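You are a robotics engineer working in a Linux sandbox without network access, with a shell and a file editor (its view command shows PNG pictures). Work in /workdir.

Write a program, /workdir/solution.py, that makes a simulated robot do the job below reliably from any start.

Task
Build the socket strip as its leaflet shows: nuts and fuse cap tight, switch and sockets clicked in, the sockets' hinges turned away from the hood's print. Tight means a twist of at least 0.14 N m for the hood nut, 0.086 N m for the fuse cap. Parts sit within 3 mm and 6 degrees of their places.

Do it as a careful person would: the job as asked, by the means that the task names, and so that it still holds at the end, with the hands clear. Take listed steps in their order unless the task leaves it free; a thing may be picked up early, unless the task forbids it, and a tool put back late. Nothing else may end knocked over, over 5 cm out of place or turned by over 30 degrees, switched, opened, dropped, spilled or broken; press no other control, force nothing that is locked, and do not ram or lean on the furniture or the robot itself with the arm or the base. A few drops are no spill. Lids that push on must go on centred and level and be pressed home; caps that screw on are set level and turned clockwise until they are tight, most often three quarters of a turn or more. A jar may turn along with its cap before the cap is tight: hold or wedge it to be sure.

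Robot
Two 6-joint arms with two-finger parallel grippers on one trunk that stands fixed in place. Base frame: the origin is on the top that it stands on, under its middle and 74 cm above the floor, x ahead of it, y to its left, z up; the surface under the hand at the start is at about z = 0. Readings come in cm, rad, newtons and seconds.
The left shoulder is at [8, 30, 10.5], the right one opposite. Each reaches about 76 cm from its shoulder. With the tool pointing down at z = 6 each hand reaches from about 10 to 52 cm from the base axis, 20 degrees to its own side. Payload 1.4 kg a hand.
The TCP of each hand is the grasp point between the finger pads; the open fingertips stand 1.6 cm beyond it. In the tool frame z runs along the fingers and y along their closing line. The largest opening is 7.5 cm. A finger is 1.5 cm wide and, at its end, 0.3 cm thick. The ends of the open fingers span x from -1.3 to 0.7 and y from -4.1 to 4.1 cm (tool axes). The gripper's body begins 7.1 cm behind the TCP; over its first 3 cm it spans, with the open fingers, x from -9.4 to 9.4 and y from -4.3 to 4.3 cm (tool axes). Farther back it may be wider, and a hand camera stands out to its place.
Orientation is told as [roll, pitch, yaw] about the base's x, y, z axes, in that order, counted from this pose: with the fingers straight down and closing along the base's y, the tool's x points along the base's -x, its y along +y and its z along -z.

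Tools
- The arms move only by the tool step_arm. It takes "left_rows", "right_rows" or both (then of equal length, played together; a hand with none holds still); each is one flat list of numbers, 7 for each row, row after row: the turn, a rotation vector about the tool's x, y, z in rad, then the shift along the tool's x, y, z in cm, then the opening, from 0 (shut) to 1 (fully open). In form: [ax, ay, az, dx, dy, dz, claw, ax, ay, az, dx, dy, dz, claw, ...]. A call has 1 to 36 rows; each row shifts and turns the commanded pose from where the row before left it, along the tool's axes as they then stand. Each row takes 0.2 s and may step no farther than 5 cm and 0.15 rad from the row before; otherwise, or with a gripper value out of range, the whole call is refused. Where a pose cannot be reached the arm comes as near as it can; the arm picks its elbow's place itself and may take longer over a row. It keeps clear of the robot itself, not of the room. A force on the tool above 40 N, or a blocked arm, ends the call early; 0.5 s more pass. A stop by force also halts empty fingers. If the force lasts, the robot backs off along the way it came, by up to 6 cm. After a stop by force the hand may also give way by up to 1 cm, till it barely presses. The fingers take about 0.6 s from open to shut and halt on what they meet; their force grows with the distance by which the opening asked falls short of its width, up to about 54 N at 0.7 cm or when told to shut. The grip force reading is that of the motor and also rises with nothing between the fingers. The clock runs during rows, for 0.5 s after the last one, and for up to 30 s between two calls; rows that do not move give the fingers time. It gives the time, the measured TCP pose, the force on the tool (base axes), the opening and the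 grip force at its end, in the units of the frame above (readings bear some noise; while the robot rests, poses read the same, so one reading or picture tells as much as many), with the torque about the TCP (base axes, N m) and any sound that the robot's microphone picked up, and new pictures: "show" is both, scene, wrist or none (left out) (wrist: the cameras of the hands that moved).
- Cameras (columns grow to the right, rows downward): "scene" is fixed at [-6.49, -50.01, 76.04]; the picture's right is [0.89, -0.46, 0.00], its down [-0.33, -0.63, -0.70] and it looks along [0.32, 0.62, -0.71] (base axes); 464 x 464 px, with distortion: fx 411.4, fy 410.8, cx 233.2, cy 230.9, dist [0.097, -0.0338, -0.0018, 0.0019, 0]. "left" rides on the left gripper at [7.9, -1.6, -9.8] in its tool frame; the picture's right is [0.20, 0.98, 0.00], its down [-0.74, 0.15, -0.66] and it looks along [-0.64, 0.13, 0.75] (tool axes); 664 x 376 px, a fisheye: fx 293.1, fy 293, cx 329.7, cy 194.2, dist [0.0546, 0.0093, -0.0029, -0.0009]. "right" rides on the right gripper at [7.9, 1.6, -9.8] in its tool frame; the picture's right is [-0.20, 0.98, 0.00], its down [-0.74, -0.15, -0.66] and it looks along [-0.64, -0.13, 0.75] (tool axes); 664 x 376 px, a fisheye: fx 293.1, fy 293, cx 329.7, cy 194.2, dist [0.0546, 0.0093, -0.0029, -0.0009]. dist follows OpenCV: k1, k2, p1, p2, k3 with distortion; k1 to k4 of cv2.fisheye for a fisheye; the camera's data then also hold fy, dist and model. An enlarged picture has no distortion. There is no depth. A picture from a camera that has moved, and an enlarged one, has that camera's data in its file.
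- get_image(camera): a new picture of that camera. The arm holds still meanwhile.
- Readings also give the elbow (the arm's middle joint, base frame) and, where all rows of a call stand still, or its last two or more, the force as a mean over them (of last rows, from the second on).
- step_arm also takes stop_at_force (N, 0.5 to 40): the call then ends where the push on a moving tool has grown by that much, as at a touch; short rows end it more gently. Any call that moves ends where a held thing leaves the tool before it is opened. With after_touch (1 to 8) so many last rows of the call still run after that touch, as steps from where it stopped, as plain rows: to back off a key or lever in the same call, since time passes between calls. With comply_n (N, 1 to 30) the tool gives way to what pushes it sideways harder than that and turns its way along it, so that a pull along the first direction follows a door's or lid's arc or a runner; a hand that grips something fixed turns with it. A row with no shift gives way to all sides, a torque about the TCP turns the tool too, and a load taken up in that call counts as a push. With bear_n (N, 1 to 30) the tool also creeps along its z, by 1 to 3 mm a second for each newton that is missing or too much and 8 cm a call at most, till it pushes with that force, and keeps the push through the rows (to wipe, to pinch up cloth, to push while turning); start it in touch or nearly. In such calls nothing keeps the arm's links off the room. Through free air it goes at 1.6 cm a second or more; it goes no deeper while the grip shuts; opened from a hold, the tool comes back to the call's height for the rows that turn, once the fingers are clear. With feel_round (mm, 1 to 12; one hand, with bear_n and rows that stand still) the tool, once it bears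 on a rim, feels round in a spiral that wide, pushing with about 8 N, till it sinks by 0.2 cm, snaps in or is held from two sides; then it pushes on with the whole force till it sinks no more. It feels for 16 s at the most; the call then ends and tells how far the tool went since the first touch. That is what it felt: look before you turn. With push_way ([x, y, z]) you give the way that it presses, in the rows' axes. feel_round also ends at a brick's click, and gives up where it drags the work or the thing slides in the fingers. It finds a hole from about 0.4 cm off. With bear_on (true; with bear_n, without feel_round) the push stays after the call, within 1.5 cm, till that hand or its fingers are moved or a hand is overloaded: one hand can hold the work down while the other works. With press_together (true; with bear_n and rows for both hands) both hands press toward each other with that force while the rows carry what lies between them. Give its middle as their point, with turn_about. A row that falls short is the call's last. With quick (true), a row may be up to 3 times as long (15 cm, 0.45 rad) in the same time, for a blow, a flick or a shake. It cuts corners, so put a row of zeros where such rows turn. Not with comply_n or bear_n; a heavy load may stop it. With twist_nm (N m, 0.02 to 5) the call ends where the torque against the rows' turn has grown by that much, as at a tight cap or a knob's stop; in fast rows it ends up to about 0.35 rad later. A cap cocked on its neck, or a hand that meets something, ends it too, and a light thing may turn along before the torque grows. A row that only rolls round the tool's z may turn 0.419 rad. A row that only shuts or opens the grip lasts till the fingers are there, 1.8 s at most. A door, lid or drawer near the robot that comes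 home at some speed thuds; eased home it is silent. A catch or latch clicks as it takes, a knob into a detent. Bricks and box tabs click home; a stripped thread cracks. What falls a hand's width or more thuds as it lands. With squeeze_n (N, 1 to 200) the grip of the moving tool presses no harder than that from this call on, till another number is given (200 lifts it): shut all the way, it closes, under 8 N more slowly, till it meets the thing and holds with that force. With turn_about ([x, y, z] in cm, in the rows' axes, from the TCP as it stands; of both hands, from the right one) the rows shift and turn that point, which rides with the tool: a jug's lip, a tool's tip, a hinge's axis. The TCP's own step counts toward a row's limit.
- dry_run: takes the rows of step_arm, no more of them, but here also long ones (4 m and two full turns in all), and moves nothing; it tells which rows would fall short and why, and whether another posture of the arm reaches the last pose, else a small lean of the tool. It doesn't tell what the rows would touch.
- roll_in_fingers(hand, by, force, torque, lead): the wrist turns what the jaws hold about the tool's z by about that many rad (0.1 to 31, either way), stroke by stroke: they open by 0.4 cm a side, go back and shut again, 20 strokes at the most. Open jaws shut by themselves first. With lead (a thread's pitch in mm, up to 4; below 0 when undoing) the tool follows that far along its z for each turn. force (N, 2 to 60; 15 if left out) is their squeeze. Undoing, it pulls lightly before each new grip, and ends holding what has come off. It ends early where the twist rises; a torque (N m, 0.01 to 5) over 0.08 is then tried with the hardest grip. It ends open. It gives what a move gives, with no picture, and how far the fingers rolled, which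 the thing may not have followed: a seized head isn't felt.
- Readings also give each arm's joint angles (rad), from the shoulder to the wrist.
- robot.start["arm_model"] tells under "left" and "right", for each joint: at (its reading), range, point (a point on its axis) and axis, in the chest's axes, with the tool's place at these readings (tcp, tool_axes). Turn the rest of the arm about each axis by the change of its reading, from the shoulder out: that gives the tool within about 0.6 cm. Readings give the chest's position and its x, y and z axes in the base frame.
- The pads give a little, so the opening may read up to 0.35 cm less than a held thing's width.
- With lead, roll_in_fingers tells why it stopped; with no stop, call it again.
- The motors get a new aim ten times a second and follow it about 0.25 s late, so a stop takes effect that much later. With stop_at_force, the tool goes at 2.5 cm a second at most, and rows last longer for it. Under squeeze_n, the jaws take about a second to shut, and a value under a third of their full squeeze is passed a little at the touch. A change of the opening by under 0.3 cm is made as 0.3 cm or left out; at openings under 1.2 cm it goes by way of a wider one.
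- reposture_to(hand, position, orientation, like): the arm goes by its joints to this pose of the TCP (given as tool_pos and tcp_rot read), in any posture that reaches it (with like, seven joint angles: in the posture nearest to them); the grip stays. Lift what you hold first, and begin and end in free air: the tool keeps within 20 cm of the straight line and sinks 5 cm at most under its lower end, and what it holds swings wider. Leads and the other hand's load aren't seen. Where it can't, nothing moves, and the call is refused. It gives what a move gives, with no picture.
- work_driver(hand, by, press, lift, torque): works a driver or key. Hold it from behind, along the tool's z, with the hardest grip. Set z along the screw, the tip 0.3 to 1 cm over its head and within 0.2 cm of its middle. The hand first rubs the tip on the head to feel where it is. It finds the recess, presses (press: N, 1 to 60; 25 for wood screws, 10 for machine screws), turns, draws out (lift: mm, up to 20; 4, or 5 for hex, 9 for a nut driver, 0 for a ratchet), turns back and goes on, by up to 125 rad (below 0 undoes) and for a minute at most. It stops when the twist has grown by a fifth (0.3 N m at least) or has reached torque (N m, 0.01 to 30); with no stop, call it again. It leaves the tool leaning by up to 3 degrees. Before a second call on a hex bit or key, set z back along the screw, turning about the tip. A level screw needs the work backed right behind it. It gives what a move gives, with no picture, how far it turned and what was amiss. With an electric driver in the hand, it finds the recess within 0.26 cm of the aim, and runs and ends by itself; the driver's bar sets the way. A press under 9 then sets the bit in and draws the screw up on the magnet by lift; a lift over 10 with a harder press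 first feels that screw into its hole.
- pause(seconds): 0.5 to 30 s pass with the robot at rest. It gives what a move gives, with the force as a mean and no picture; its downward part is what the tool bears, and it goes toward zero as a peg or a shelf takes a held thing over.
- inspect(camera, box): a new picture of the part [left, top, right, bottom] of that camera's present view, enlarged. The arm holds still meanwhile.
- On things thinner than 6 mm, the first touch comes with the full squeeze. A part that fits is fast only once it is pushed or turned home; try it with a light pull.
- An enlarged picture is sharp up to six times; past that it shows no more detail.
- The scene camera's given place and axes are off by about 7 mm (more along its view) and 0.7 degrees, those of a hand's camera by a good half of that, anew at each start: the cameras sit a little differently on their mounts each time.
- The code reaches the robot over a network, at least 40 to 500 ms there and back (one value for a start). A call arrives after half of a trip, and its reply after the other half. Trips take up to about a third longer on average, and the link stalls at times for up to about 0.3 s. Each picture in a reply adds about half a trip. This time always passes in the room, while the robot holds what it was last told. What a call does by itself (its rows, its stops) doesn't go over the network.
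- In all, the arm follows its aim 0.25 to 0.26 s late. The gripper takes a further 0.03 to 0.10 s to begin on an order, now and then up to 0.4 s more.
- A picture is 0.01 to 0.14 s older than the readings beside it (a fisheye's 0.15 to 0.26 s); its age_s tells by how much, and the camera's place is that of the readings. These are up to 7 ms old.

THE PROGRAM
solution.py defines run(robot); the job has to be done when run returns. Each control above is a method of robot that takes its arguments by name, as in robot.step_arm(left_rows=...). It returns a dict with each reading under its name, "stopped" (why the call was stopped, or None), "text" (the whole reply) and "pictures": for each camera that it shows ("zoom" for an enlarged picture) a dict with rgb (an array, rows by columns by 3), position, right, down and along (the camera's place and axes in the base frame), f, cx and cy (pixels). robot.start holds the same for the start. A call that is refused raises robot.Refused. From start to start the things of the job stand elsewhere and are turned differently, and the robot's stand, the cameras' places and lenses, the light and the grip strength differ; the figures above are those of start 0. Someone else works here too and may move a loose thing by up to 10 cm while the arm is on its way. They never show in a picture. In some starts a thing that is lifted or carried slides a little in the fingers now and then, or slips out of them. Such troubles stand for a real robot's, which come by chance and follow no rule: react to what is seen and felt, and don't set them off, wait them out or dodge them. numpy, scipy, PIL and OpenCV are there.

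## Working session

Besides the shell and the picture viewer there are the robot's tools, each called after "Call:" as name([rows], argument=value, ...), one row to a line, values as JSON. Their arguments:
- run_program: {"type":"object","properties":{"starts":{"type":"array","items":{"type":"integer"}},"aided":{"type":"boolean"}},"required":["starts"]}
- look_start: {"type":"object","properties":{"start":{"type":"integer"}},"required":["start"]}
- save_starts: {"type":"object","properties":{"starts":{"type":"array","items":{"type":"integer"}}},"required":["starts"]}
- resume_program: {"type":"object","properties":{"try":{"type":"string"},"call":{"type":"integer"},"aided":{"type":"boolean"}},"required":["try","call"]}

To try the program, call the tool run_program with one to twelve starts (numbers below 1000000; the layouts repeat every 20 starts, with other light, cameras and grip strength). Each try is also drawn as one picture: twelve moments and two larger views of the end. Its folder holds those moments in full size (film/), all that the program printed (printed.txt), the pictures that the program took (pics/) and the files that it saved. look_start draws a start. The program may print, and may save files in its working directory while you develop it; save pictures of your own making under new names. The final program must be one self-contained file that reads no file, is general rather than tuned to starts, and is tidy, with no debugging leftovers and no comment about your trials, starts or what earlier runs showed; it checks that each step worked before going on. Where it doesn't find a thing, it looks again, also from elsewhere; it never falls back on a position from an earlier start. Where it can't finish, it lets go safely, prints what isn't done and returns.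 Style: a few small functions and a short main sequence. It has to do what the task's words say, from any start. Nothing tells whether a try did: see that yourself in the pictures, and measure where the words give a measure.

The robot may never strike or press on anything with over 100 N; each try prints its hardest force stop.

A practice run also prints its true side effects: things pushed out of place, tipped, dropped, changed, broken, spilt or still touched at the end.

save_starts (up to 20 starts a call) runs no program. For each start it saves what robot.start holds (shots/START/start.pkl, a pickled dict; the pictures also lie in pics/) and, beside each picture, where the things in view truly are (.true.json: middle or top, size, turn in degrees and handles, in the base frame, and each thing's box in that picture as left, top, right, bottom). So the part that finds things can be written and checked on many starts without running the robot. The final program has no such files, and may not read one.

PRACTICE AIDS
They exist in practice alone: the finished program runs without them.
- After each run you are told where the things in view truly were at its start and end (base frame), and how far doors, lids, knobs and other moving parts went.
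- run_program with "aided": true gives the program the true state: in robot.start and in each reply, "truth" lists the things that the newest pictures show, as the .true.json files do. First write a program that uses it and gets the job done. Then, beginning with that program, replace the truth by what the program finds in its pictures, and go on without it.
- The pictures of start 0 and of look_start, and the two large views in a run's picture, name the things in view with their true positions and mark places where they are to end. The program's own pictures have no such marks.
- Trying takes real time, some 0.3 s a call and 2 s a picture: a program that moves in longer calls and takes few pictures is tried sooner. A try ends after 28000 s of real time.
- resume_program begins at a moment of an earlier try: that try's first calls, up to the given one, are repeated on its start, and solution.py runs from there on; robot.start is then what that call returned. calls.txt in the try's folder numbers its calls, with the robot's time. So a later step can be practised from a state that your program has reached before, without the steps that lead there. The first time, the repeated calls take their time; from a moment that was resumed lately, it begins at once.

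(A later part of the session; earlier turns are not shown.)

```bash
cd /workdir && cat src/e_arm.py src/f_parts.py src/i_motion.py
```

```text
# ---------------------------------------------------------------- arms

JOINTS = [0, 1, 3, 4, 5, 6]
DOWN = spin(y=180)
WIDEST = 7.5
POLE = np.outer(range(0, 40, 3), (0, 0, 1))
DRAG = np.array([0.0045, 0.012, 0.0085, 0.006, 0.005, 0.005])  # rad by which friction keeps each joint behind
STIFFNESS = np.array([80, 80, 80, 10, 10, 10]) * 100  # N cm per rad


class Failure(Exception):
    """A step did not work."""


def pointing(position, yaw=0.0, tilt=0.0):
    """A tool pose with the fingers down, facing yaw, and tilted forward by tilt."""
    return shift(*position) @ spin(z=yaw) @ spin(y=-tilt) @ DOWN


class Chain:
    """The kinematics of one arm: a swivel, three joints in an upright plane, and a wrist that leans and rolls."""

    def __init__(self, start, hand):
        model, chest = start["arm_model"][hand], np.array(start["chest position"])
        self.zero, self.points, self.axes = (np.array(model[key])[JOINTS] for key in ("at", "point", "axis"))
        self.points = self.points + chest
        self.axes /= norm(self.axes, axis=1, keepdims=True)
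        self.low, self.high = np.array(model["range"])[JOINTS].T
        self.home = pose(model["tcp"] + chest, Rotation.from_matrix(np.transpose(model["tool_axes"])).as_matrix())
        self.foot = self.points[0] * [1, 1, 0]
        lean, roll = apply(inv(self.home), self.points[4:])
        self.wrist = np.r_[roll[:2], lean[2]]
        self.links = norm(np.diff([*self.points[1:4], apply(self.home, self.wrist)], axis=0), axis=1)
        self.shoulder = complex(self.points[1, 2], norm((self.points[1] - self.foot)[:2]))
        self.signs = np.sign(self.axes[range(6), [2, 1, 1, 1, 0, 2]])
        self.datum = self.zero - self.signs * self.bends(self.home)

    def posture(self, angles):
        """The tool's pose, the joints' axes and a point on each."""
        turn, offset, axes, points = np.eye(3), np.zeros(3), np.zeros((6, 3)), np.zeros((6, 3))
        for i, angle in enumerate(angles - self.zero):
            axes[i], points[i] = turn @ self.axes[i], turn @ self.points[i] + offset
            turn = turn @ cv2.Rodrigues(self.axes[i] * angle)[0]
            offset = points[i] - turn @ self.points[i]
        return pose(offset, turn) @ self.home, axes, points

    def motion(self, angles):
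        """The tool's pose and how each joint shifts and turns it."""
        frame, axes, points = self.posture(angles)
        return frame, np.vstack([np.cross(axes, frame[:3, 3] - points).T, axes.T])

    def spine(self, angles):
        """Points along the middle of the arm, from its foot to its wrist."""
        frame, _, points = self.posture(angles)
        joints = [self.foot + [0, 0, 3], *points[1:4], apply(frame, self.wrist)]
        return np.vstack([np.linspace(a, b, 9) for a, b in zip(joints, joints[1:])])

    def tool(self, angles):
        return self.posture(angles)[0]

    def bends(self, frame):
        """The angles between the links that put the tool at the frame; not numbers if it is too far."""
        x, y, z = apply(frame, self.wrist) - self.foot
        swivel = np.arctan2(y, x)
        turn = pose(turn=(0, 0, -swivel)) @ frame @ DOWN
        pitch, lean, roll = np.arctan2(turn[0, 2], turn[2, 2]), -np.arcsin(turn[1, 2]), np.arctan2(*turn[1, :2])
        upper, fore, hand = self.links
        span = complex(z, np.hypot(x, y)) + hand * np.exp(1j * pitch) - self.shoulder
        cosine = (abs(span) ** 2 - upper ** 2 - fore ** 2) / (2 * upper * fore)
        elbow = np.arccos(cosine) if abs(cosine) < 0.98 else np.nan
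        rise = np.angle(span) - np.angle(upper + fore * np.exp(1j * elbow))
        return np.array([swivel, rise, elbow, pitch - rise - elbow, lean, roll])

    def solve(self, frame):
        return self.datum + self.signs * self.bends(frame)

    def polish(self, frame, angles):
        """Bring angles that nearly give the frame right onto it."""
        now, rates = self.motion(angles)
        miss = np.r_[frame[:3, 3] - now[:3, 3], cv2.Rodrigues(frame[:3, :3] @ now[:3, :3].T)[0].ravel()]
        return angles + np.linalg.solve(rates, miss)


class Arm:
    """One arm with its camera. Its error, six joint offsets and a shift, is found by looking."""

    def __init__(self, robot, hand):
        self.robot, self.hand, self.chain = robot, hand, Chain(robot.start, hand)
        self.lens = robot.start["pictures"][hand]
        self.error, self.opening, self.load, self.grip = np.zeros(9), WIDEST, None, None
        self.partner, self.snags = None, []  # snags are the postures in which it has been blocked
        self.note(robot.start)
        self.aim, self.command = self.read, self.tool
        axes = Rotation.from_matrix(np.transpose([self.lens[key] for key in ("right", "down", "along")]))
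        self.mount = inv(self.tool) @ pose(self.lens["position"], axes.as_matrix())

    def note(self, reply):
        self.reply = reply
        turn = Rotation.from_euler("xyz", self.reading("tcp_rot")).as_matrix()
        frame = pose(self.reading("tool_pos"), turn) @ DOWN
        self.read = self.chain.polish(frame, np.array(self.reading("joint angles"))[JOINTS])

    def reading(self, name):
        return self.reply[f"{self.hand}_{name}"]

    def tool_at(self, angles):
        """Where the tool truly is at these readings."""
        return shift(*self.error[6:]) @ self.chain.tool(angles + self.error[:6])

    @property
    def tool(self):
        return self.tool_at(self.read)

    @property
    def width(self):
        return self.reading("gripper_width")

    @property
    def spine(self):
        return self.chain.spine(self.read)

    def solve(self, frame):
        """The readings at which the tool is truly at the frame."""
        frame = shift(*-self.error[6:]) @ frame
        angles = self.chain.solve(frame)
        if np.isnan(angles).any():
            raise Failure(f"the {self.hand} arm is too short")
        return self.chain.polish(frame, angles) - self.error[:6]

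    def room(self, frame):
        """By how many rad the joints stay within their limits with the tool at the frame."""
        angles = self.chain.solve(shift(*-self.error[6:]) @ frame) - self.error[:6]
        room = np.minimum(angles - self.chain.low, self.chain.high - angles).min()
        return -1.0 if np.isnan(room) else room

    def rows(self, route, pace=1.0):
        """Rows, rounded as the robot takes them, through a list of joint angles, and the pose that they command."""
        rows, begin, command = [], self.aim, self.command
        for goal in np.clip(route, self.chain.low + 0.003, self.chain.high - 0.003):
            for count in itertools.count(max(1, int(np.abs(goal - begin).max() / 0.2 / pace))):
                frames = [self.chain.tool(angles) for angles in np.linspace(begin, goal, count + 1)]
                steps = [twist(inv(a) @ b) for a, b in zip(frames, frames[1:])]
                if max(max(norm(step[:3]) / 4.8, norm(step[3:]) / 0.148) for step in steps) < pace:
                    break
            for frame in frames[1:]:
                step = twist(inv(command) @ frame)
                way, turn = step[:3].round(2), step[3:].round(4)
                rows.append([*turn, *way, self.opening / WIDEST])
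                command = command @ pose(way, turn)
            begin = goal
        return np.array(rows), command

    def allows(self, route):
        """Whether the robot can follow the route without meeting itself, by its readings and as it truly stands."""
        route = [*route, route[-1] + self.error[:6]]
        rows = next(rows for rows, _ in (self.rows(route, pace) for pace in (1, 2, 4)) if len(rows) <= 36)
        return "fall short" not in self.robot.dry_run(**{self.hand + "_rows": rows.ravel().tolist()})["text"]

    def reset_aims(self):
        """Tell both arms to stay where they are, so that their aims are known again."""
        self.partner.note(self.reply)
        for arm in (self.partner, self):
            arm.aim, arm.command = arm.read, arm.chain.tool(arm.read)
            arm.note(self.robot.reposture_to(hand=arm.hand, position=arm.reading("tool_pos"),
                                             orientation=arm.reading("tcp_rot")))

    def play(self, route, pace=1.0, **options):
        """Follow the route; returns whether it ran to its end."""
        rows, self.command = self.rows(route, pace)
        self.aim = np.clip(route[-1], self.chain.low + 0.003, self.chain.high - 0.003)
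        for first in range(0, len(rows), 36):
            self.note(self.robot.step_arm(**{self.hand + "_rows": rows[first:first + 36].ravel().tolist()}, **options))
            if self.reply["stopped"] or "out of reach" in self.reply["text"]:
                if "blocked" in self.reply["text"] or "out of reach" in self.reply["text"]:
                    self.snags.append(self.read)
                self.reset_aims()
                return False
        return True

    def picture(self, point, radius):
        """An enlarged picture of what lies within the radius round a point."""
        seen = apply(inv(self.tool @ self.mount), point)
        lens = self.lens
        matrix = np.array([[lens["f"], 0, lens["cx"]], [0, lens["fy"], lens["cy"]], [0, 0, 1]])
        middle = cv2.fisheye.projectPoints(seen[None, None], np.zeros(3), np.zeros(3), matrix, np.array(lens["dist"]))[0]
        half = np.clip(lens["f"] * np.arctan(radius / norm(seen)), 56, 230) * np.array([1, 0.5])
        middle = np.clip(middle.ravel(), half, lens["rgb"].shape[1::-1] - half)
        reply = self.robot.inspect(camera=self.hand, box=np.r_[middle - half, middle + half].astype(int).tolist())
        return HandPicture(self, reply["pictures"]["zoom"])


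class HandPicture(Picture):
    """A picture from a hand's camera, whose place follows the arm's calibration."""

    def __init__(self, arm, data):
        super().__init__(data, None)
        self.arm, self.read, self.width = arm, arm.read, round(arm.width, 1)
        self.update()
        hidden = np.zeros(self.rgb.shape[:2], np.uint8)
        loads = [apply(arm.grip, arm.load.shape.points)] if arm.load else []
        for points in [solid.points for solid in hand_shape(self.width).solids[:5]] + loads:
            cv2.fillConvexPoly(hidden, cv2.convexHull(self.pixels(apply(self.tool, points)).astype(np.int32)), 1)
        hand = apply(arm.partner.tool, [(0, 0, -3), (-5, 0, -9), (6, 0, -9)])
        for point in [*arm.spine, *arm.partner.spine, *hand, *POLE]:
            depth = apply(inv(self.frame), point)[2]
            if depth > 10:
                cv2.circle(hidden, self.pixels(point).astype(int).tolist(), int(4.5 * self.f / depth), 1, -1)
        self.free = 1 - cv2.dilate(hidden, np.ones((15, 15)))

    def tones(self):
        """The picture's tones, balanced by the mat, which fills most of what lies below the camera."""
        pixels = np.mgrid[:self.size[0]:8, :self.size[1]:8].reshape(2, -1).T
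        rays = self.rays(pixels)
        below = (self.free[pixels[:, 1], pixels[:, 0]] > 0) & (rays[:, 2] < -0.6 * norm(rays, axis=1))
        colours = self.rgb[pixels[below, 1], pixels[below, 0]]
        off = (tones(colours) - tones(MAT))[:, :2]
        for width in (0.15, 0.08, 0.04):
            near = norm(off, axis=1) < max(width, np.percentile(norm(off, axis=1), 10))
            off -= np.median(off[near], axis=0)
        return tones(cv2.blur(self.rgb, (3, 3)) * (MAT / np.median(colours[near], axis=0)))

    def update(self):
        self.tool = self.arm.tool_at(self.read)
        self.frame = self.tool @ self.arm.mount
        self.fingers = Body(finger_shape(self.width), self.tool, blind=True)
# ---------------------------------------------------------------- the parts and where they are


class Part:
    """A part of the kit. It is at frame; seat is its place on the strip, and it looks the same each symmetry degrees."""

    def __init__(self, kind, shape, symmetry, seat=None, name=None):
        self.kind, self.name, self.shape, self.symmetry, self.seat = kind, name or kind, shape, symmetry, seat
        self.low, self.high = shape.points.min(0), shape.points.max(0)
        self.centre, self.radius = (self.low + self.high) / 2, norm(shape.points[:, :2], axis=1).max()
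        self.is_long = self.radius > 4
        self.frame, self.entered = None, False

    @property
    def body(self):
        return Body(self.shape, self.frame)

    @property
    def middle(self):
        return apply(self.frame, self.centre)

    def ends(self, frame):
        return apply(frame, [(x, 0, self.high[2] / 2) for x in (self.low[0], self.high[0])])

    def is_near(self, frame, distance, degrees):
        turn, period = heading(inv(self.frame) @ frame), self.symmetry or 1
        return norm((frame - self.frame)[:2, 3]) < distance and abs((turn + period / 2) % period - period / 2) < degrees


def kit():
    """The parts in the order in which the leaflet puts them on the base."""
    bars = [Part("bar", bar_shape(colour), 180, shift(4.2, y, 0.3), f"{name} bar") for name, (y, colour) in LANES.items()]
    return [*bars,
            Part("gland", gland_shape(), 360, shift(-15, 0, 0.3)),
            Part("block", block_shape(), 180, shift(SWITCH_X, 0, 0.3)),
            Part("hood", hood_shape(), 360, shift(z=0.3)),
            *(Part("nut", nut_shape(), 0, shift(x, 0, 4.1)) for x in STUDS),
            Part("fuse", fuse_shape(), 0, shift(TUBE, 0, 2.4)),
            Part("cap", cap_shape(), 0, shift(TUBE, 0, 4.27)),
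            Part("switch", switch_shape(), 360, shift(SWITCH_X, 0, 2.32)),
            *(Part("socket", socket_shape(), 360, shift(x, 0, 1.77)) for x in SOCKET_XS)]


def flat(frame):
    return shift(*frame[:2, 3]) @ spin(z=heading(frame))


class Calibration:
    """A Kalman filter over the arms' errors and the places of the parts that lie on the table."""

    def __init__(self, arms, parts):
        self.arms = arms
        self.rows = {arm: slice(9 * i, 9 * i + 9) for i, arm in enumerate(arms)}
        self.rows.update({part: slice(18 + 3 * i, 21 + 3 * i) for i, part in enumerate(parts)})
        self.spread = np.zeros((18 + 3 * len(parts),) * 2)
        self.last = {arm: arm.read for arm in arms}
        for arm in arms:
            # In the posture that an arm starts in, its offsets turn the tool but hardly shift it.
            causes = np.eye(9)
            causes[6:, :6] = -arm.chain.motion(arm.read)[1][:3]
            causes *= [0.01, 0.02, 0.025, 0.06, 0.03, 0.04, 0.3, 0.2, 0.25]
            self.spread[self.rows[arm], self.rows[arm]] = causes @ causes.T
        for part in parts:
            self.forget(part)

    def forget(self, part, distance=1.0, degrees=8.0):
        rows = self.rows[part]
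        self.spread[rows], self.spread[:, rows] = 0, 0
        self.spread[rows, rows] = np.diag(np.square([distance, distance, np.radians(degrees)]))

    def doubt(self, arm):
        """By how many rad an arm's hand may be turned from where it is thought to be."""
        rates = np.c_[arm.chain.motion(arm.read)[1][3:], np.zeros((3, 3))]
        return np.sqrt(np.trace(rates @ self.spread[self.rows[arm], self.rows[arm]] @ rates.T) / 2)

    def expect(self, picture, part):
        """How the part's pose as seen changes with the filter's numbers, and that pose's covariance."""
        arm = picture.arm
        own = self.rows[arm].start + np.arange(6)
        self.spread[own, own] += 0.003 ** 2 * np.minimum(norm(picture.read - self.last[arm]), 1)
        self.last[arm] = picture.read
        motion = arm.chain.motion(picture.read + arm.error[:6])[1]
        shifts = motion[:3] + np.cross(motion[3:].T, part.frame[:3, 3] - picture.tool[:3, 3]).T
        back = part.frame[:3, :3].T
        rates = np.zeros((6, len(self.spread)))
        rates[:, self.rows[arm]] = -np.block([[back @ shifts, back], [back @ motion[3:], np.zeros((3, 3))]])
        rates[[0, 1, 5], self.rows[part]] = np.eye(3)
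        length, width, _ = part.high - part.low
        ray = np.r_[apply(inv(part.frame), picture.eye) * 0.05 / width, 0, 0, 0]
        flaws = np.outer(ray, ray) + leeway(0.06, 0.2 + 3 / np.array([width, length, length]))
        return rates, rates @ self.spread @ rates.T + flaws

    def learn(self, picture, part, fit):
        rates, spread = self.expect(picture, part)
        gain = self.spread @ rates.T @ inv(spread)
        change = gain @ twist(inv(part.frame) @ fit.frame)
        self.spread -= gain @ (spread - inv(fit.info)) @ gain.T
        for thing, rows in self.rows.items():
            if thing in self.arms:
                thing.error = thing.error + change[rows]
            elif thing.frame is not None:
                thing.frame = thing.frame @ pose([*change[rows][:2], 0], [0, 0, change[rows][2]])
        picture.update()


def find_fingers(picture):
    """Correct the place of a hand's camera by where the fingers show in its picture."""
    fits = []
    for depth in np.linspace(-1.5, 1.5, 7):
        fingers = Body(picture.fingers.shape, shift(*depth * picture.frame[:3, 2]) @ picture.tool)
        frame = slide(picture, fingers, [], 1.3)
        fits.append(refine(picture, fingers._replace(frame=frame), [], frame, leeway(0.6, 0.3), (20, 12, 6, 3)))
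    if best(fits).quality > GOOD:
        picture.arm.mount = inv(best(fits).frame) @ picture.frame
    return best(fits).quality > GOOD
# ---------------------------------------------------------------- moving

CRUISE = 7.5  # the height at which fingertips and loads cross the table
ROOM = 0.04  # rad that joints keep from their limits


def lowest(arm, frame):
    """The height of the lowest point of the hand and its load with the tool at the frame."""
    points = hand_shape(round(arm.opening, 1)).points
    if arm.load:
        points = np.vstack([points, apply(arm.grip, arm.load.shape.points)])
    return apply(frame, points)[:, 2].min()


def raised(arm, frame, height=CRUISE):
    """The frame lifted till all is above the height, and leaned outward as far as the joints need it."""
    x, y, _ = frame[:3, 3] - arm.chain.foot
    axis = np.array([y, -x, 0]) / np.hypot(x, y)
    for inward, lean in itertools.product((0, 3, 6), np.radians(np.arange(0, 50, 2))):
        leaned = pose(frame[:3, 3] + inward * np.cross(axis, [0, 0, 1]), pose(turn=axis * lean)[:3, :3] @ frame[:3, :3])
        leaned = shift(z=max(height - lowest(arm, leaned), 0)) @ leaned
        if arm.room(leaned) > ROOM / 2:
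            return leaned
    raise Failure("the arm cannot rise there")


def straight(arm, start, end, step=2.5):
    """Joint angles along the straight way between two frames."""
    way = twist(inv(start) @ end)
    count = 1 + int(max(norm(way[:3]) / step, norm(way[3:]) / 0.14))
    frames = [start @ pose(*np.split(way * share / count, 2)) for share in range(1, count)]
    return [*(arm.solve(frame) for frame in frames if arm.room(frame) > -1), arm.solve(end)]


def leading(arm, route):
    """The route with its end pushed on by as much as friction keeps the joints back."""
    before = [arm.read, *route][-2]
    return [*route[:-1], route[-1] + DRAG * np.tanh((route[-1] - before) / 0.003)]


def upright_way(arm, frame):
    """Joint angles from the frame straight up, as far as the joints allow, and on to the height for crossing."""
    top = raised(arm, frame)
    rungs = [shift(z=z) @ frame for z in np.arange(0, min(top[2, 3] - frame[2, 3], 4.6), 1.5)]
    rungs = [frame, *itertools.takewhile(lambda rung: arm.room(rung) > 0, rungs[1:])]
    return [*map(arm.solve, rungs), *straight(arm, rungs[-1], top)]


def way_to(arm, frame):
    """The route up, across the table and down to the frame."""
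    up, down = upright_way(arm, arm.tool), upright_way(arm, frame)[::-1]
    between = np.linspace(up[-1], down[0], 2 + int(np.abs(up[-1] - down[0]).max() / 0.4))[1:-1]
    return [*up[1:], *(arm.solve(raised(arm, arm.tool_at(angles), CRUISE - 0.5)) for angles in between), *down]


def travel(arm, frame):
    route = leading(arm, way_to(arm, frame))
    if not arm.play([*route, route[-1]]):
        raise Failure("the arm was stopped on its way")


def move(arm, frame, step=2.5, **options):
    return arm.play(leading(arm, straight(arm, arm.tool, frame, step)), **options)


def shaking(route, first, last, shoulder=1.0):
    """The route with a shake on it that frees the joints from friction; its size goes from first to last."""
    sizes = np.linspace(first, last, len(route)) * (-1) ** np.arange(len(route))
    return [*(np.array(route) + sizes[:, None] * DRAG * [1, shoulder, -1, 1, 1, 1]), route[-1]]


def settle(arm, frame, tolerance=0.08, tries=3):
    """Bring the tool right to the frame."""
    goal = aim = arm.solve(frame)
    for _ in range(tries):
        miss = twist(inv(frame) @ arm.tool)
        if norm(miss[:2]) < tolerance and abs(miss[2]) < 2 * tolerance and norm(miss[3:]) < 0.01:
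            break
        arm.play(shaking([aim] * 8, 1.8, 0.6))
        aim = aim + 0.5 * (goal - arm.read)


def ease_up(arm, height):
    """Rise straight up with the joints kept free, so that the hand does not swerve."""
    rungs = [shift(z=z) @ arm.tool for z in np.linspace(0, height, 2 + int(abs(height) / 0.35))[1:]]
    route = [arm.solve(rung) for rung in itertools.takewhile(lambda rung: arm.room(rung) > -0.02, rungs)]
    arm.play(shaking(route or [arm.read], 1.2, 1.2))


def pushing(arm, angles, force):
    """The aim that makes the soft joints push the tool down with the force while they stand at the angles."""
    return angles - force * arm.chain.motion(angles + arm.error[:6])[1][2] / STIFFNESS


def press(arm, force):
    """Push straight down with the force, and let up again."""
    arm.play([pushing(arm, arm.read, share * force) for share in (0.2, 0.4, 0.6, 0.8, 1, 1, 1)])
    arm.play([pushing(arm, arm.read, share * force) for share in (0.6, 0.3, 0)])


def set_fingers(arm, opening, **options):
    arm.opening = opening
    arm.play([arm.aim], **options)


def park(arm):
    """Fold the arm up, out of the other's way."""
    side = np.sign(arm.chain.foot[1])
    spot = pointing(arm.chain.foot + [21, 5 * side, 21], 13 * side, 30)
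    if norm((arm.tool - spot)[:3, 3]) > 4:
        travel(arm, spot)
```

```bash
cd /workdir && cat src/h_scene.py src/j_plan.py src/k_search.py
```

```text
# ---------------------------------------------------------------- what is known of the workplace


class Scene:
    """The arms and the parts. Parts that are seated become one shape with the strip."""

    def __init__(self, robot):
        self.robot = robot
        self.arms = [Arm(robot, hand) for hand in ("left", "right")]
        self.arms[0].partner, self.arms[1].partner = self.arms[::-1]
        self.strip, self.holder = Part("base", base_shape(), 360), Part("holder", holder_shape(), 90)
        self.kit = kit()
        self.fuse = next(part for part in self.kit if part.kind == "fuse")
        self.parts = [self.strip, self.holder, *self.kit]
        self.calibration = Calibration(self.arms, self.parts)
        self.seated, self.spots = [], []
        self.set_workplace(None)

    def set_workplace(self, frame):
        """Note where the leaflet stands, and with it all else that is fixed."""
        self.workplace, self.fixtures = frame, []
        for shapes, place in ((mount_shapes(), shift()), (workplace_shapes(), frame)):
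            for shape in shapes if place is not None else []:
                self.fixtures.append(Part("fixture", shape, 360))
                self.fixtures[-1].frame = place

    def make_room(self, part):
        """The leaflet's foot cannot be where a part has been seen to stand."""
        x, y, _ = apply(inv(self.workplace) @ part.frame, part.shape.points).T
        self.set_workplace(self.workplace @ shift(np.clip(x[abs(y) < 21].max(initial=-1) + 0.1, 0, 1)))

    def lying(self, but=None):
        """The parts that are known to be on the table."""
        held = [arm.load for arm in self.arms]
        return [part for part in self.parts if part.frame is not None and part is not but and part not in held]

    def obstacles(self, but):
        return self.lying(but) + self.fixtures

    def seat(self, part):
        self.seated.append(part)
        part.frame = None
        solids = [moved(each.seat, solid) for each in self.seated for solid in each.shape.solids]
        self.strip.shape = Shape(solids + base_shape().solids)
        if part.kind == "hood":
            self.strip.name = "strip"

    def around(self, picture, body):
        """The bodies that may hide a body in the picture, or show behind it."""
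        arm = picture.arm
        bodies = [part.body for part in self.lying()]
        if arm.load:
            bodies.append(Body(arm.load.shape, picture.tool @ arm.grip))
        low, high = picture.bounds(body)
        near = [picture.fingers]
        for other in bodies:
            first, last = picture.bounds(other)
            if other.shape is not body.shape and (first < high).all() and (last > low).all():
                near.append(other)
        return near

    def match(self, picture, body, spread):
        """Fit a body whose pose has this covariance: roughly first if it may be far off."""
        others, prior, size = self.around(picture, body), body.frame, np.ptp(body.shape.points, axis=0).max()
        reach = min(2.5 * np.sqrt(np.diag(spread)[:3].max()), size / 2 + 0.3, 4)
        if reach > 0.6:
            body = body._replace(frame=slide(picture, body, others, reach))
        swing = size * np.sqrt(spread[5, 5]) * picture.f / norm(prior[:3, 3] - picture.eye)
        fit = refine(picture, body, others, prior, spread, (40, 28, 20, 12, 6, 3)[0 if size < 10 and swing > 25 else 2:])
        if size > 10:
            frame = scan(picture, body._replace(frame=fit.frame), others, 6)
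            way = shift((inv(fit.frame) @ frame)[0, 3])
            if abs(way[0, 3]) > 0.1:
                fit = best([fit, refine(picture, body._replace(frame=frame), others, prior @ way, spread)])
        return fit

    def measure(self, picture, part, least=GOOD):
        """Fit a part where it is thought to be; a good fit corrects its place and the arm's error."""
        spread, level = self.calibration.expect(picture, part)[1], np.diag([1, 1, 1, 0.15, 0.15, 1])
        # A lean must fit clearly better than none, as edges that run side by side are easily mixed up.
        fit = max((self.match(picture, part.body, each) for each in (spread, level @ spread @ level)), key=lambda fit:
                  fit.quality - 0.012 * norm(twist(inv(part.frame) @ fit.frame)[3:5] / np.sqrt(np.diag(spread)[3:5])))
        seen = inv(picture.tool) @ fit.frame
        if fit.quality > least:
            if not part.is_near(fit.frame, 0.9, 8):
                self.calibration.forget(part, 3, 10)
            self.calibration.learn(picture, part, fit)
        return fit._replace(frame=picture.tool @ seen)

    def spot(self, pictures, part, middle, reach, closely=False):
        """The best fit of a part that stands within reach of the middle; closely, in a new picture of each likely place."""
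        found, others = [(0, Fit(None, 0, 0, None))], self.obstacles(but=part)
        for score, frames in likely_places(pictures, part, middle[:2], reach, others)[:3 if closely else 8]:
            if score + SURE < max(merit for merit, _ in found) - 0.2:
                break
            if part is self.strip and self.seated:
                frames = [frame for frame in frames if abs(heading(inv(part.frame) @ frame)) <= 90]
            picture = max(pictures, key=lambda picture: clarity(picture, part, frames[0]))
            if closely:
                picture = picture.arm.picture(apply(frames[0], part.centre), part.radius + 2.5)
            doubt = np.degrees(self.calibration.doubt(picture.arm))
            spread = leeway([0.5, 0.5, 0.12 + 0.3 * doubt], [1 + doubt, 1 + doubt, 3 if part.is_long else 10])
            fit = best(self.match(picture, Body(part.shape, frame), spread) for frame in frames)
            if fit.count > 12 and not any(within(other, other.frame, apply(fit.frame, part.centre), 0) for other in others):
                found.append((score + fit.quality, fit))
        return max(found, key=lambda pair: pair[0])[1]

    def place(self, part, frame, pictures):
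        """Take a part to stand at about the frame, and measure it in the pictures that show it."""
        part.frame = flat(frame)
        self.calibration.forget(part, 3, 10)
        for picture in sorted(pictures, key=lambda picture: -clarity(picture, part, part.frame))[:8]:
            if (visibility(picture, apply(part.frame, part.shape.points)[None]) > 0.1).mean() > 0.75:
                self.measure(picture, part)
                for each in pictures:
                    each.update()
        if part is self.holder:
            self.fuse.frame = part.frame @ shift(z=0.4)
# ---------------------------------------------------------------- choosing an arm and a grip

# In a part's frame: where the fingertips go, which way the tool faces, and the part's width between the fingers.
Hold = namedtuple("Hold", "tips yaw width")
HOLDS = {
    "bar": [Hold((0, 0, 0.3), yaw, 0.6) for yaw in (0, 180)],
    "gland": [Hold((-2.05, 0, 0.7), 0, 2.77), Hold((-1.5, 0, 0.75), 180, 2.77)],
    "block": [Hold((0, 0, 0.85), yaw, 1.8 if yaw % 180 else 3.8) for yaw in range(0, 360, 90)],
    "hood": [Hold((0, 0, 1.6), yaw, 6) for yaw in (0, 180)],
    "nut": [Hold((0, 0, 0.3), yaw, 2.14) for yaw in range(0, 360, 30)],
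    "fuse": [Hold((0, 0, 2.1), yaw, 0.6) for yaw in range(0, 360, 30)],
    "cap": [Hold((0, 0, 0.6), yaw, 1.94) for yaw in range(0, 360, 30)],
    "switch": [Hold((0, 0, 1.35), yaw, 3.3) for yaw in (0, 180)],
    "socket": [Hold((0, 0, 2.95), yaw, 4.35) for yaw in (90, 270)],
}
TILTS, LEANS = (0, 10, 20, 30, 40, -15, -30), (0, 8, -8, 16, -16)
Grip = namedtuple("Grip", "cost arm hold tilt lean gape goal", defaults=[0, 0, None, None])


def tool_for(hold, tilt=0, lean=0):
    """The tool's pose in the part's frame, tilted about the fingers' closing line and leaned to a side."""
    rise = np.abs(np.sin(np.radians([tilt, lean]))) @ [0.5, hold.width / 3 * (hold.tips[2] < 1)]
    return shift(z=rise) @ pointing(hold.tips, hold.yaw, tilt) @ spin(x=lean) @ shift(z=-FINGERTIP)


def holding(part, grip):
    """The tool's pose once the fingers are shut. Only a bar is narrow enough to follow their lean."""
    return tool_for(grip.hold, grip.tilt, 0 if part.kind == "bar" else grip.lean)


def clearance(scene, part, tool, width):
    """The gap, up to 1 cm, between the hand and everything but the part."""
    hand = hand_shape(round(width, 1))
    gap = min(1, 3 * apply(tool, hand.points)[:, 2].min())
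    for other in scene.obstacles(but=part):
        if other.shape.gap(apply(inv(other.frame), tool[None, :3, 3]), 17) < 17:
            gap = other.shape.gap(apply(inv(other.frame) @ tool, hand.wire), gap)
            gap = hand.gap(apply(inv(tool) @ other.frame, other.shape.points), gap)
    return gap


def risk(scene, arm, part, tool, width, rise=2.5):
    """How undesirable it is to have the hand there and rise from there: infinite if it cannot be."""
    room = arm.room(tool)
    room = min(room, arm.room(shift(z=rise) @ tool)) if room > 0 else 0
    gap = clearance(scene, part, tool, width) if room > ROOM / 2 else -1
    if gap < -0.4:
        return np.inf
    snags = sum(np.exp(-norm(arm.solve(tool) - snag) ** 2 / 0.15) for snag in arm.snags)
    cramped = max(15 - norm((tool[:3, 3] - arm.chain.foot)[:2]), 0) / 2
    return 0.15 / room + 10 * (1 - gap) ** 3 + 20 * snags + cramped


def ranked(grips):
    return sorted((grip for grip in grips if grip.cost < np.inf), key=lambda grip: grip.cost)


def leaning(grips):
    return [grip._replace(cost=grip.cost + (lean / 5) ** 2, lean=lean) for grip in grips for lean in LEANS]


def taking(scene, part, start, grips, most=8):
    """The best of the grips that can be had with the part at the start; among others the fingers open less."""
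    found = []
    for grip in ranked(grips):
        if len(found) >= most and grip.cost > found[most - 1].cost:
            break
        for spare, extra in ((1.4, 0), (0.7, 2)):
            gape = min(grip.hold.width + spare, WIDEST)
            cost = risk(scene, grip.arm, part, start @ tool_for(grip.hold, grip.tilt, grip.lean), gape, 1.8)
            found = ranked([*found, grip._replace(cost=grip.cost + cost + extra, gape=gape)])
            if cost < 3:
                break
    return found[:most]


def leaving(scene, part, grip, goals):
    """The grip with the best of the goals for it to leave the part at."""
    costs = [risk(scene, grip.arm, part, goal @ holding(part, grip), grip.hold.width + 0.3) for goal in goals]
    return grip._replace(cost=grip.cost + min(costs), goal=goals[np.argmin(costs)])


def seating_grips(scene, part):
    """The grips with which the part can be brought to the mouth of its seat: upright, unless the part is round."""
    mouth = shift(z=FITS[part.kind].entry) @ scene.strip.frame @ part.seat
    goals = [mouth @ spin(z=turn) for turn in range(0, 360, part.symmetry or 30)]
    holds, grips = HOLDS[part.kind], []
    for arm, tilt in itertools.product(scene.arms, [0] if part.symmetry else TILTS[:3]):
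        if part.symmetry:
            grips += [leaving(scene, part, Grip(0, arm, hold), goals) for hold in holds]
        elif part.kind == "fuse" or len(yaw_span(arm, apply(mouth, (0, 0, 0.5)))) > 12:
            grip = leaving(scene, part, Grip((tilt / 8) ** 2, arm, holds[0], tilt), goals)
            grips += [grip._replace(hold=hold, goal=grip.goal @ spin(z=-hold.yaw)) for hold in holds]
    return ranked(grips)


def yaw_span(arm, point):
    """The longest run of headings, clockwise in steps of 10 degrees, in which the hand can stand over a point."""
    runs = itertools.groupby(range(360, -361, -10), lambda yaw: arm.room(pointing(point, yaw)) > 0.08)
    return max((list(yaws) for fine, yaws in runs if fine), key=len, default=[])


def free_places(scene, part):
    """Poses on the open table between the arms and the strip where the part would have room."""
    x, y = scene.strip.frame[:2, 3]
    spots = itertools.product(np.arange(17, x + 13, 2.0), np.arange(y - 28, y + 28, 2.0))
    places = [shift(*spot) @ spin(z=turn) for spot in spots for turn in range(0, 360, 30)]
    outline = part.shape.points * [1, 1, 0] if part.is_long else disc(part.radius, [0], MAT, sides=8).points
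    outline = np.vstack([outline * share + [0, 0, 0.2] for share in (0, 0.3, 0.6, 1)])[::1 + len(outline) // 20]
    points = np.array([apply(place, outline) for place in places])
    room = np.full(len(places), 2.5)
    for other in scene.obstacles(but=part):
        local = apply(inv(other.frame), points)
        outside = np.maximum(other.low - local, local - other.high)[..., :2]
        room = np.minimum(room, norm(np.maximum(outside, 0), axis=2).min(1))
    return [place for place, gap in zip(places, room) if gap >= max(np.sort(room)[-200], 1)]


def relay_grips(scene, part, seating):
    """Grips that bring the part to a free place from which a seating grip can take it."""
    grips = [Grip((tilt / 15) ** 2, arm, hold, tilt) for arm in scene.arms for hold in HOLDS[part.kind] for tilt in TILTS]
    seating = [grip for grip in seating if grip.cost < seating[0].cost + 2][:None if part.symmetry else 1]
    places, found = free_places(scene, part), []
    ease = [max(grip.arm.room(place @ tool_for(grip.hold, grip.tilt)) for grip in seating) for place in places]
    for grip in taking(scene, part, part.frame, leaning(grips) if part.symmetry else grips, 24):
        tool = holding(part, grip)
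        merit = [min(room, grip.arm.room(place @ tool), 0.3) - 0.002 * norm((place - part.frame)[:2, 3])
                 for place, room in zip(places, ease)]
        goals = [places[index] for index in np.argsort(merit)[-12:]]
        goals = [goal for goal in goals if any(then.cost < seating[0].cost + 3 for then in taking(scene, part, goal, seating, 1))]
        found += [leaving(scene, part, grip, goals)] if goals else []
    return ranked(found)


def load_gap(arm, angles):
    """How far the load stays from the middle of the robot's pole and arms."""
    if not arm.load:
        return np.inf
    robot = np.vstack([arm.chain.spine(angles)[:24], arm.partner.spine, POLE])
    local = apply(inv(arm.tool_at(angles) @ arm.grip), robot)
    return norm(local - np.clip(local, arm.load.low, arm.load.high), axis=1).min()


def can_reach(arm, tool):
    """Whether the arm and its load can get to a pose without meeting the robot, once the other arm is out of the way."""
    park(arm.partner)
    with contextlib.suppress(Failure):
        route = way_to(arm, tool)
        return all(load_gap(arm, angles) >= min(load_gap(arm, arm.read) - 0.5, 8) for angles in route) and arm.allows(route)


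def grip_options(scene, part):
    """Grips for a part, the best first, and whether they can seat it; if not, they have a free place as their goal."""
    seating = seating_grips(scene, part)
    direct = taking(scene, part, part.frame, leaning(seating) if part.kind == "bar" else seating)
    easy = [grip for grip in direct if grip.cost < seating[0].cost + 6]
    yield from ((grip, True) for grip in easy)
    options = [(grip.cost, grip, True) for grip in direct[len(easy):]]
    if seating and part is not scene.fuse:
        options += [(grip.cost + seating[0].cost + 3, grip, False) for grip in relay_grips(scene, part, seating)]
    yield from (option[1:] for option in sorted(options, key=lambda option: option[0]))


def choose_grip(scene, part):
    for grip, direct in grip_options(scene, part):
        if can_reach(grip.arm, part.frame @ tool_for(grip.hold, grip.tilt, grip.lean)):
            return grip, direct
    raise Failure(f"no hand can take the {part.name}")
# ---------------------------------------------------------------- finding things

# The order in which parts are looked for: those that could be taken for others come first.
SEARCH_ORDER = ["hood", "socket", "switch", "block", "cap", "holder", "bar", "gland", "nut"]
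WORK_AREA = (-26, 2.5, 0), np.array([26, 34.5])  # its middle, from the leaflet's foot, and half its size
EYE_HEIGHT = 26


def viewpoints(scene, points, earlier):
    """Arms and tool poses for looking at points on the table: the best first, and not as pictures were taken before."""
    middle, options = np.mean(points, axis=0) * [1, 1, 0], []
    arms = [arm for arm in scene.arms if arm.load] or scene.arms
    for arm, yaw, tilt, side in itertools.product(arms, range(0, 360, 20), (-15, 0, 15, 30, 45), (-0.45, 0, 0.45)):
        tool = pointing((0, 0, 0), yaw, tilt)
        ray = (tool @ arm.mount)[:3, :3] @ (side, -0.45, 1)
        tool = shift(*middle + EYE_HEIGHT * ray / ray[2] - (tool @ arm.mount)[:3, 3]) @ tool
        tool = shift(z=max(CRUISE + 1 - lowest(arm, tool), 0)) @ tool
        if arm.room(tool) > ROOM and norm((tool[:3, 3] - arm.chain.foot)[:2]) > 21:
            across, down, depth = apply(inv(tool @ arm.mount), points).T
            angles, hidden = arm.solve(tool), arm.load is not None and arm.load.kind == "hood" and not side
            cost = 25 * (1 - (ray[2] / norm(ray)) ** 4) + 12 * np.hypot(across / depth, 1.8 * (down / depth + 0.45)).max()
            cost += sum(15 * max(1 - norm(angles - picture.read), 0) for picture in earlier if picture.arm is arm)
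            cost += 2 * norm(angles - arm.read) + 50 * (hidden or load_gap(arm, angles) < 9)
            options.append((cost, arm, tool))
    return [option[1:] for option in sorted(options, key=lambda option: option[0])]


def view(scene, points, earlier=()):
    """A list with a wide picture of points on the table; it is empty if no hand can get there."""
    for arm, tool in viewpoints(scene, points, earlier)[:12]:
        if clearance(scene, arm.load, tool, WIDEST) == 1 and can_reach(arm, tool):
            if not arm.load:
                arm.opening = WIDEST
            with contextlib.suppress(Failure):
                travel(arm, tool)
            return [arm.picture(apply(arm.tool @ arm.mount, (0, 0, 10)), 1000)]
    return []


def search(scene, part, hints=()):
    """Look for a part where it was or seems to be, then all over the work area; returns the pictures that this took."""
    part = scene.holder if part is scene.fuse else part
    near = [] if part.frame is None else [part.ends(part.frame)] * 3
    pictures, least = [], GOOD if part is scene.strip else SURE
    for points in near + [[spot] for spot in [*hints, *scene.spots * 2]]:
        for _ in range(3):
            latest = view(scene, points, pictures)
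            pictures += latest
            fit = latest and scene.spot(latest, part, np.mean(points, axis=0), 18, closely=not part.is_long)
            if not fit or fit.quality < least - 0.12:
                break
            if fit.quality > least and clarity(latest[0], part, fit.frame) > 0.1:
                scene.place(part, fit.frame, pictures[-2:])
                return pictures
            points = part.ends(fit.frame)
    raise Failure(f"the {part.name} is not to be seen")


def find_workplace(scene, pictures):
    """The workplace reaches from the yellow line on the base's right to the wooden foot of the leaflet behind it."""
    x, y = scene.strip.frame[:2, 3]
    ahead, right = level_grid((x + 10, y - 14), (x + 36, y + 14), 0), level_grid((x - 15, y - 44), (x + 15, y - 18), 0)
    wood, yellow = likeness(pictures, ahead, WOOD).mean(0), likeness(pictures, right, YELLOW).mean(1)
    rise = wood[GRID:] - wood[:-GRID]
    if min(rise.max(), yellow.max()) < 0.08:
        raise Failure("the bounds of the workplace are not to be seen")
    scene.set_workplace(shift(ahead[0, rise.argmax(), 0] + 0.2, right[yellow.argmax(), 0, 1] + 31.1))


def find_part(scene, pictures, part):
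    """Find a part in pictures of the work area. Black ones, which look like shadows, always get a closer look."""
    middle, reach = apply(scene.workplace, WORK_AREA[0]), WORK_AREA[1]
    fit = scene.spot(pictures, part, middle, reach)
    if fit.quality > SURE and SIGNS[part.name][0] != BLACK:
        return scene.place(part, fit.frame, pictures)
    frames = [fit.frame] if fit.quality > FAIR else []
    frames += [tries[0] for _, tries in likely_places(pictures, part, middle[:2], reach, scene.obstacles(but=part))[:4]]
    search(scene, part, [apply(frame, part.centre) for frame in frames])


def survey(scene):
    """Find the base, look over the work area round it and note where the parts are."""
    scene.arms[0].reset_aims()
    for arm in scene.arms:
        park(arm)
        if not any(find_fingers(arm.picture(arm.tool[:3, 3], radius)) for radius in (5.6, 7, 4.8)):
            raise Failure(f"the {arm.hand} camera does not show its fingers")
    scene.spots = [(32, y, 0) for y in (20, 5, 35, -10, 50, -25)]
    pictures = search(scene, scene.strip)
    rows = [[(x, y, 0) for x in (-18, -2, 14)][::way] for y, way in ((28, 1), (10, -1), (-8, 1), (-26, -1))]
    scene.spots = list(scene.strip.frame[:3, 3] + np.vstack(rows))
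    for spot in scene.spots[::-1]:
        pictures += view(scene, [spot])
    scene.place(scene.strip, scene.strip.frame, pictures)
    find_workplace(scene, pictures)
    for part in (part for kind in SEARCH_ORDER for part in scene.parts if part.kind == kind):
        find_part(scene, pictures, part)
    for picture in pictures:
        picture.update()
    find_workplace(scene, pictures)


def confirm(scene, arm, part, least):
    """Look closely at a part under the hand and correct its place; returns whether it was seen there."""
    in_holder = part is scene.fuse and part.frame[2, 3] < 1
    part = scene.holder if in_holder else part
    picture = arm.picture(part.middle, max(part.radius + 1.5, 4.5))
    scene.calibration.forget(part, 0.4, 4)
    fit = scene.match(picture, part.body, scene.calibration.expect(picture, part)[1])
    if part.frame[2, 3] < 0.2 and part.radius < 4:
        rival = scene.spot([picture], part, part.middle, 2.5)
        if rival.quality > max(fit.quality + 0.015, least) and not part.is_near(rival.frame, 0.5, 10):
            fit, part.frame = rival, flat(rival.frame)
    if fit.quality > least:
        scene.measure(picture, part, FAIR)
        scene.make_room(part)
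    if in_holder:
        scene.fuse.frame = part.frame @ shift(z=0.4)
    return fit.quality > least
```

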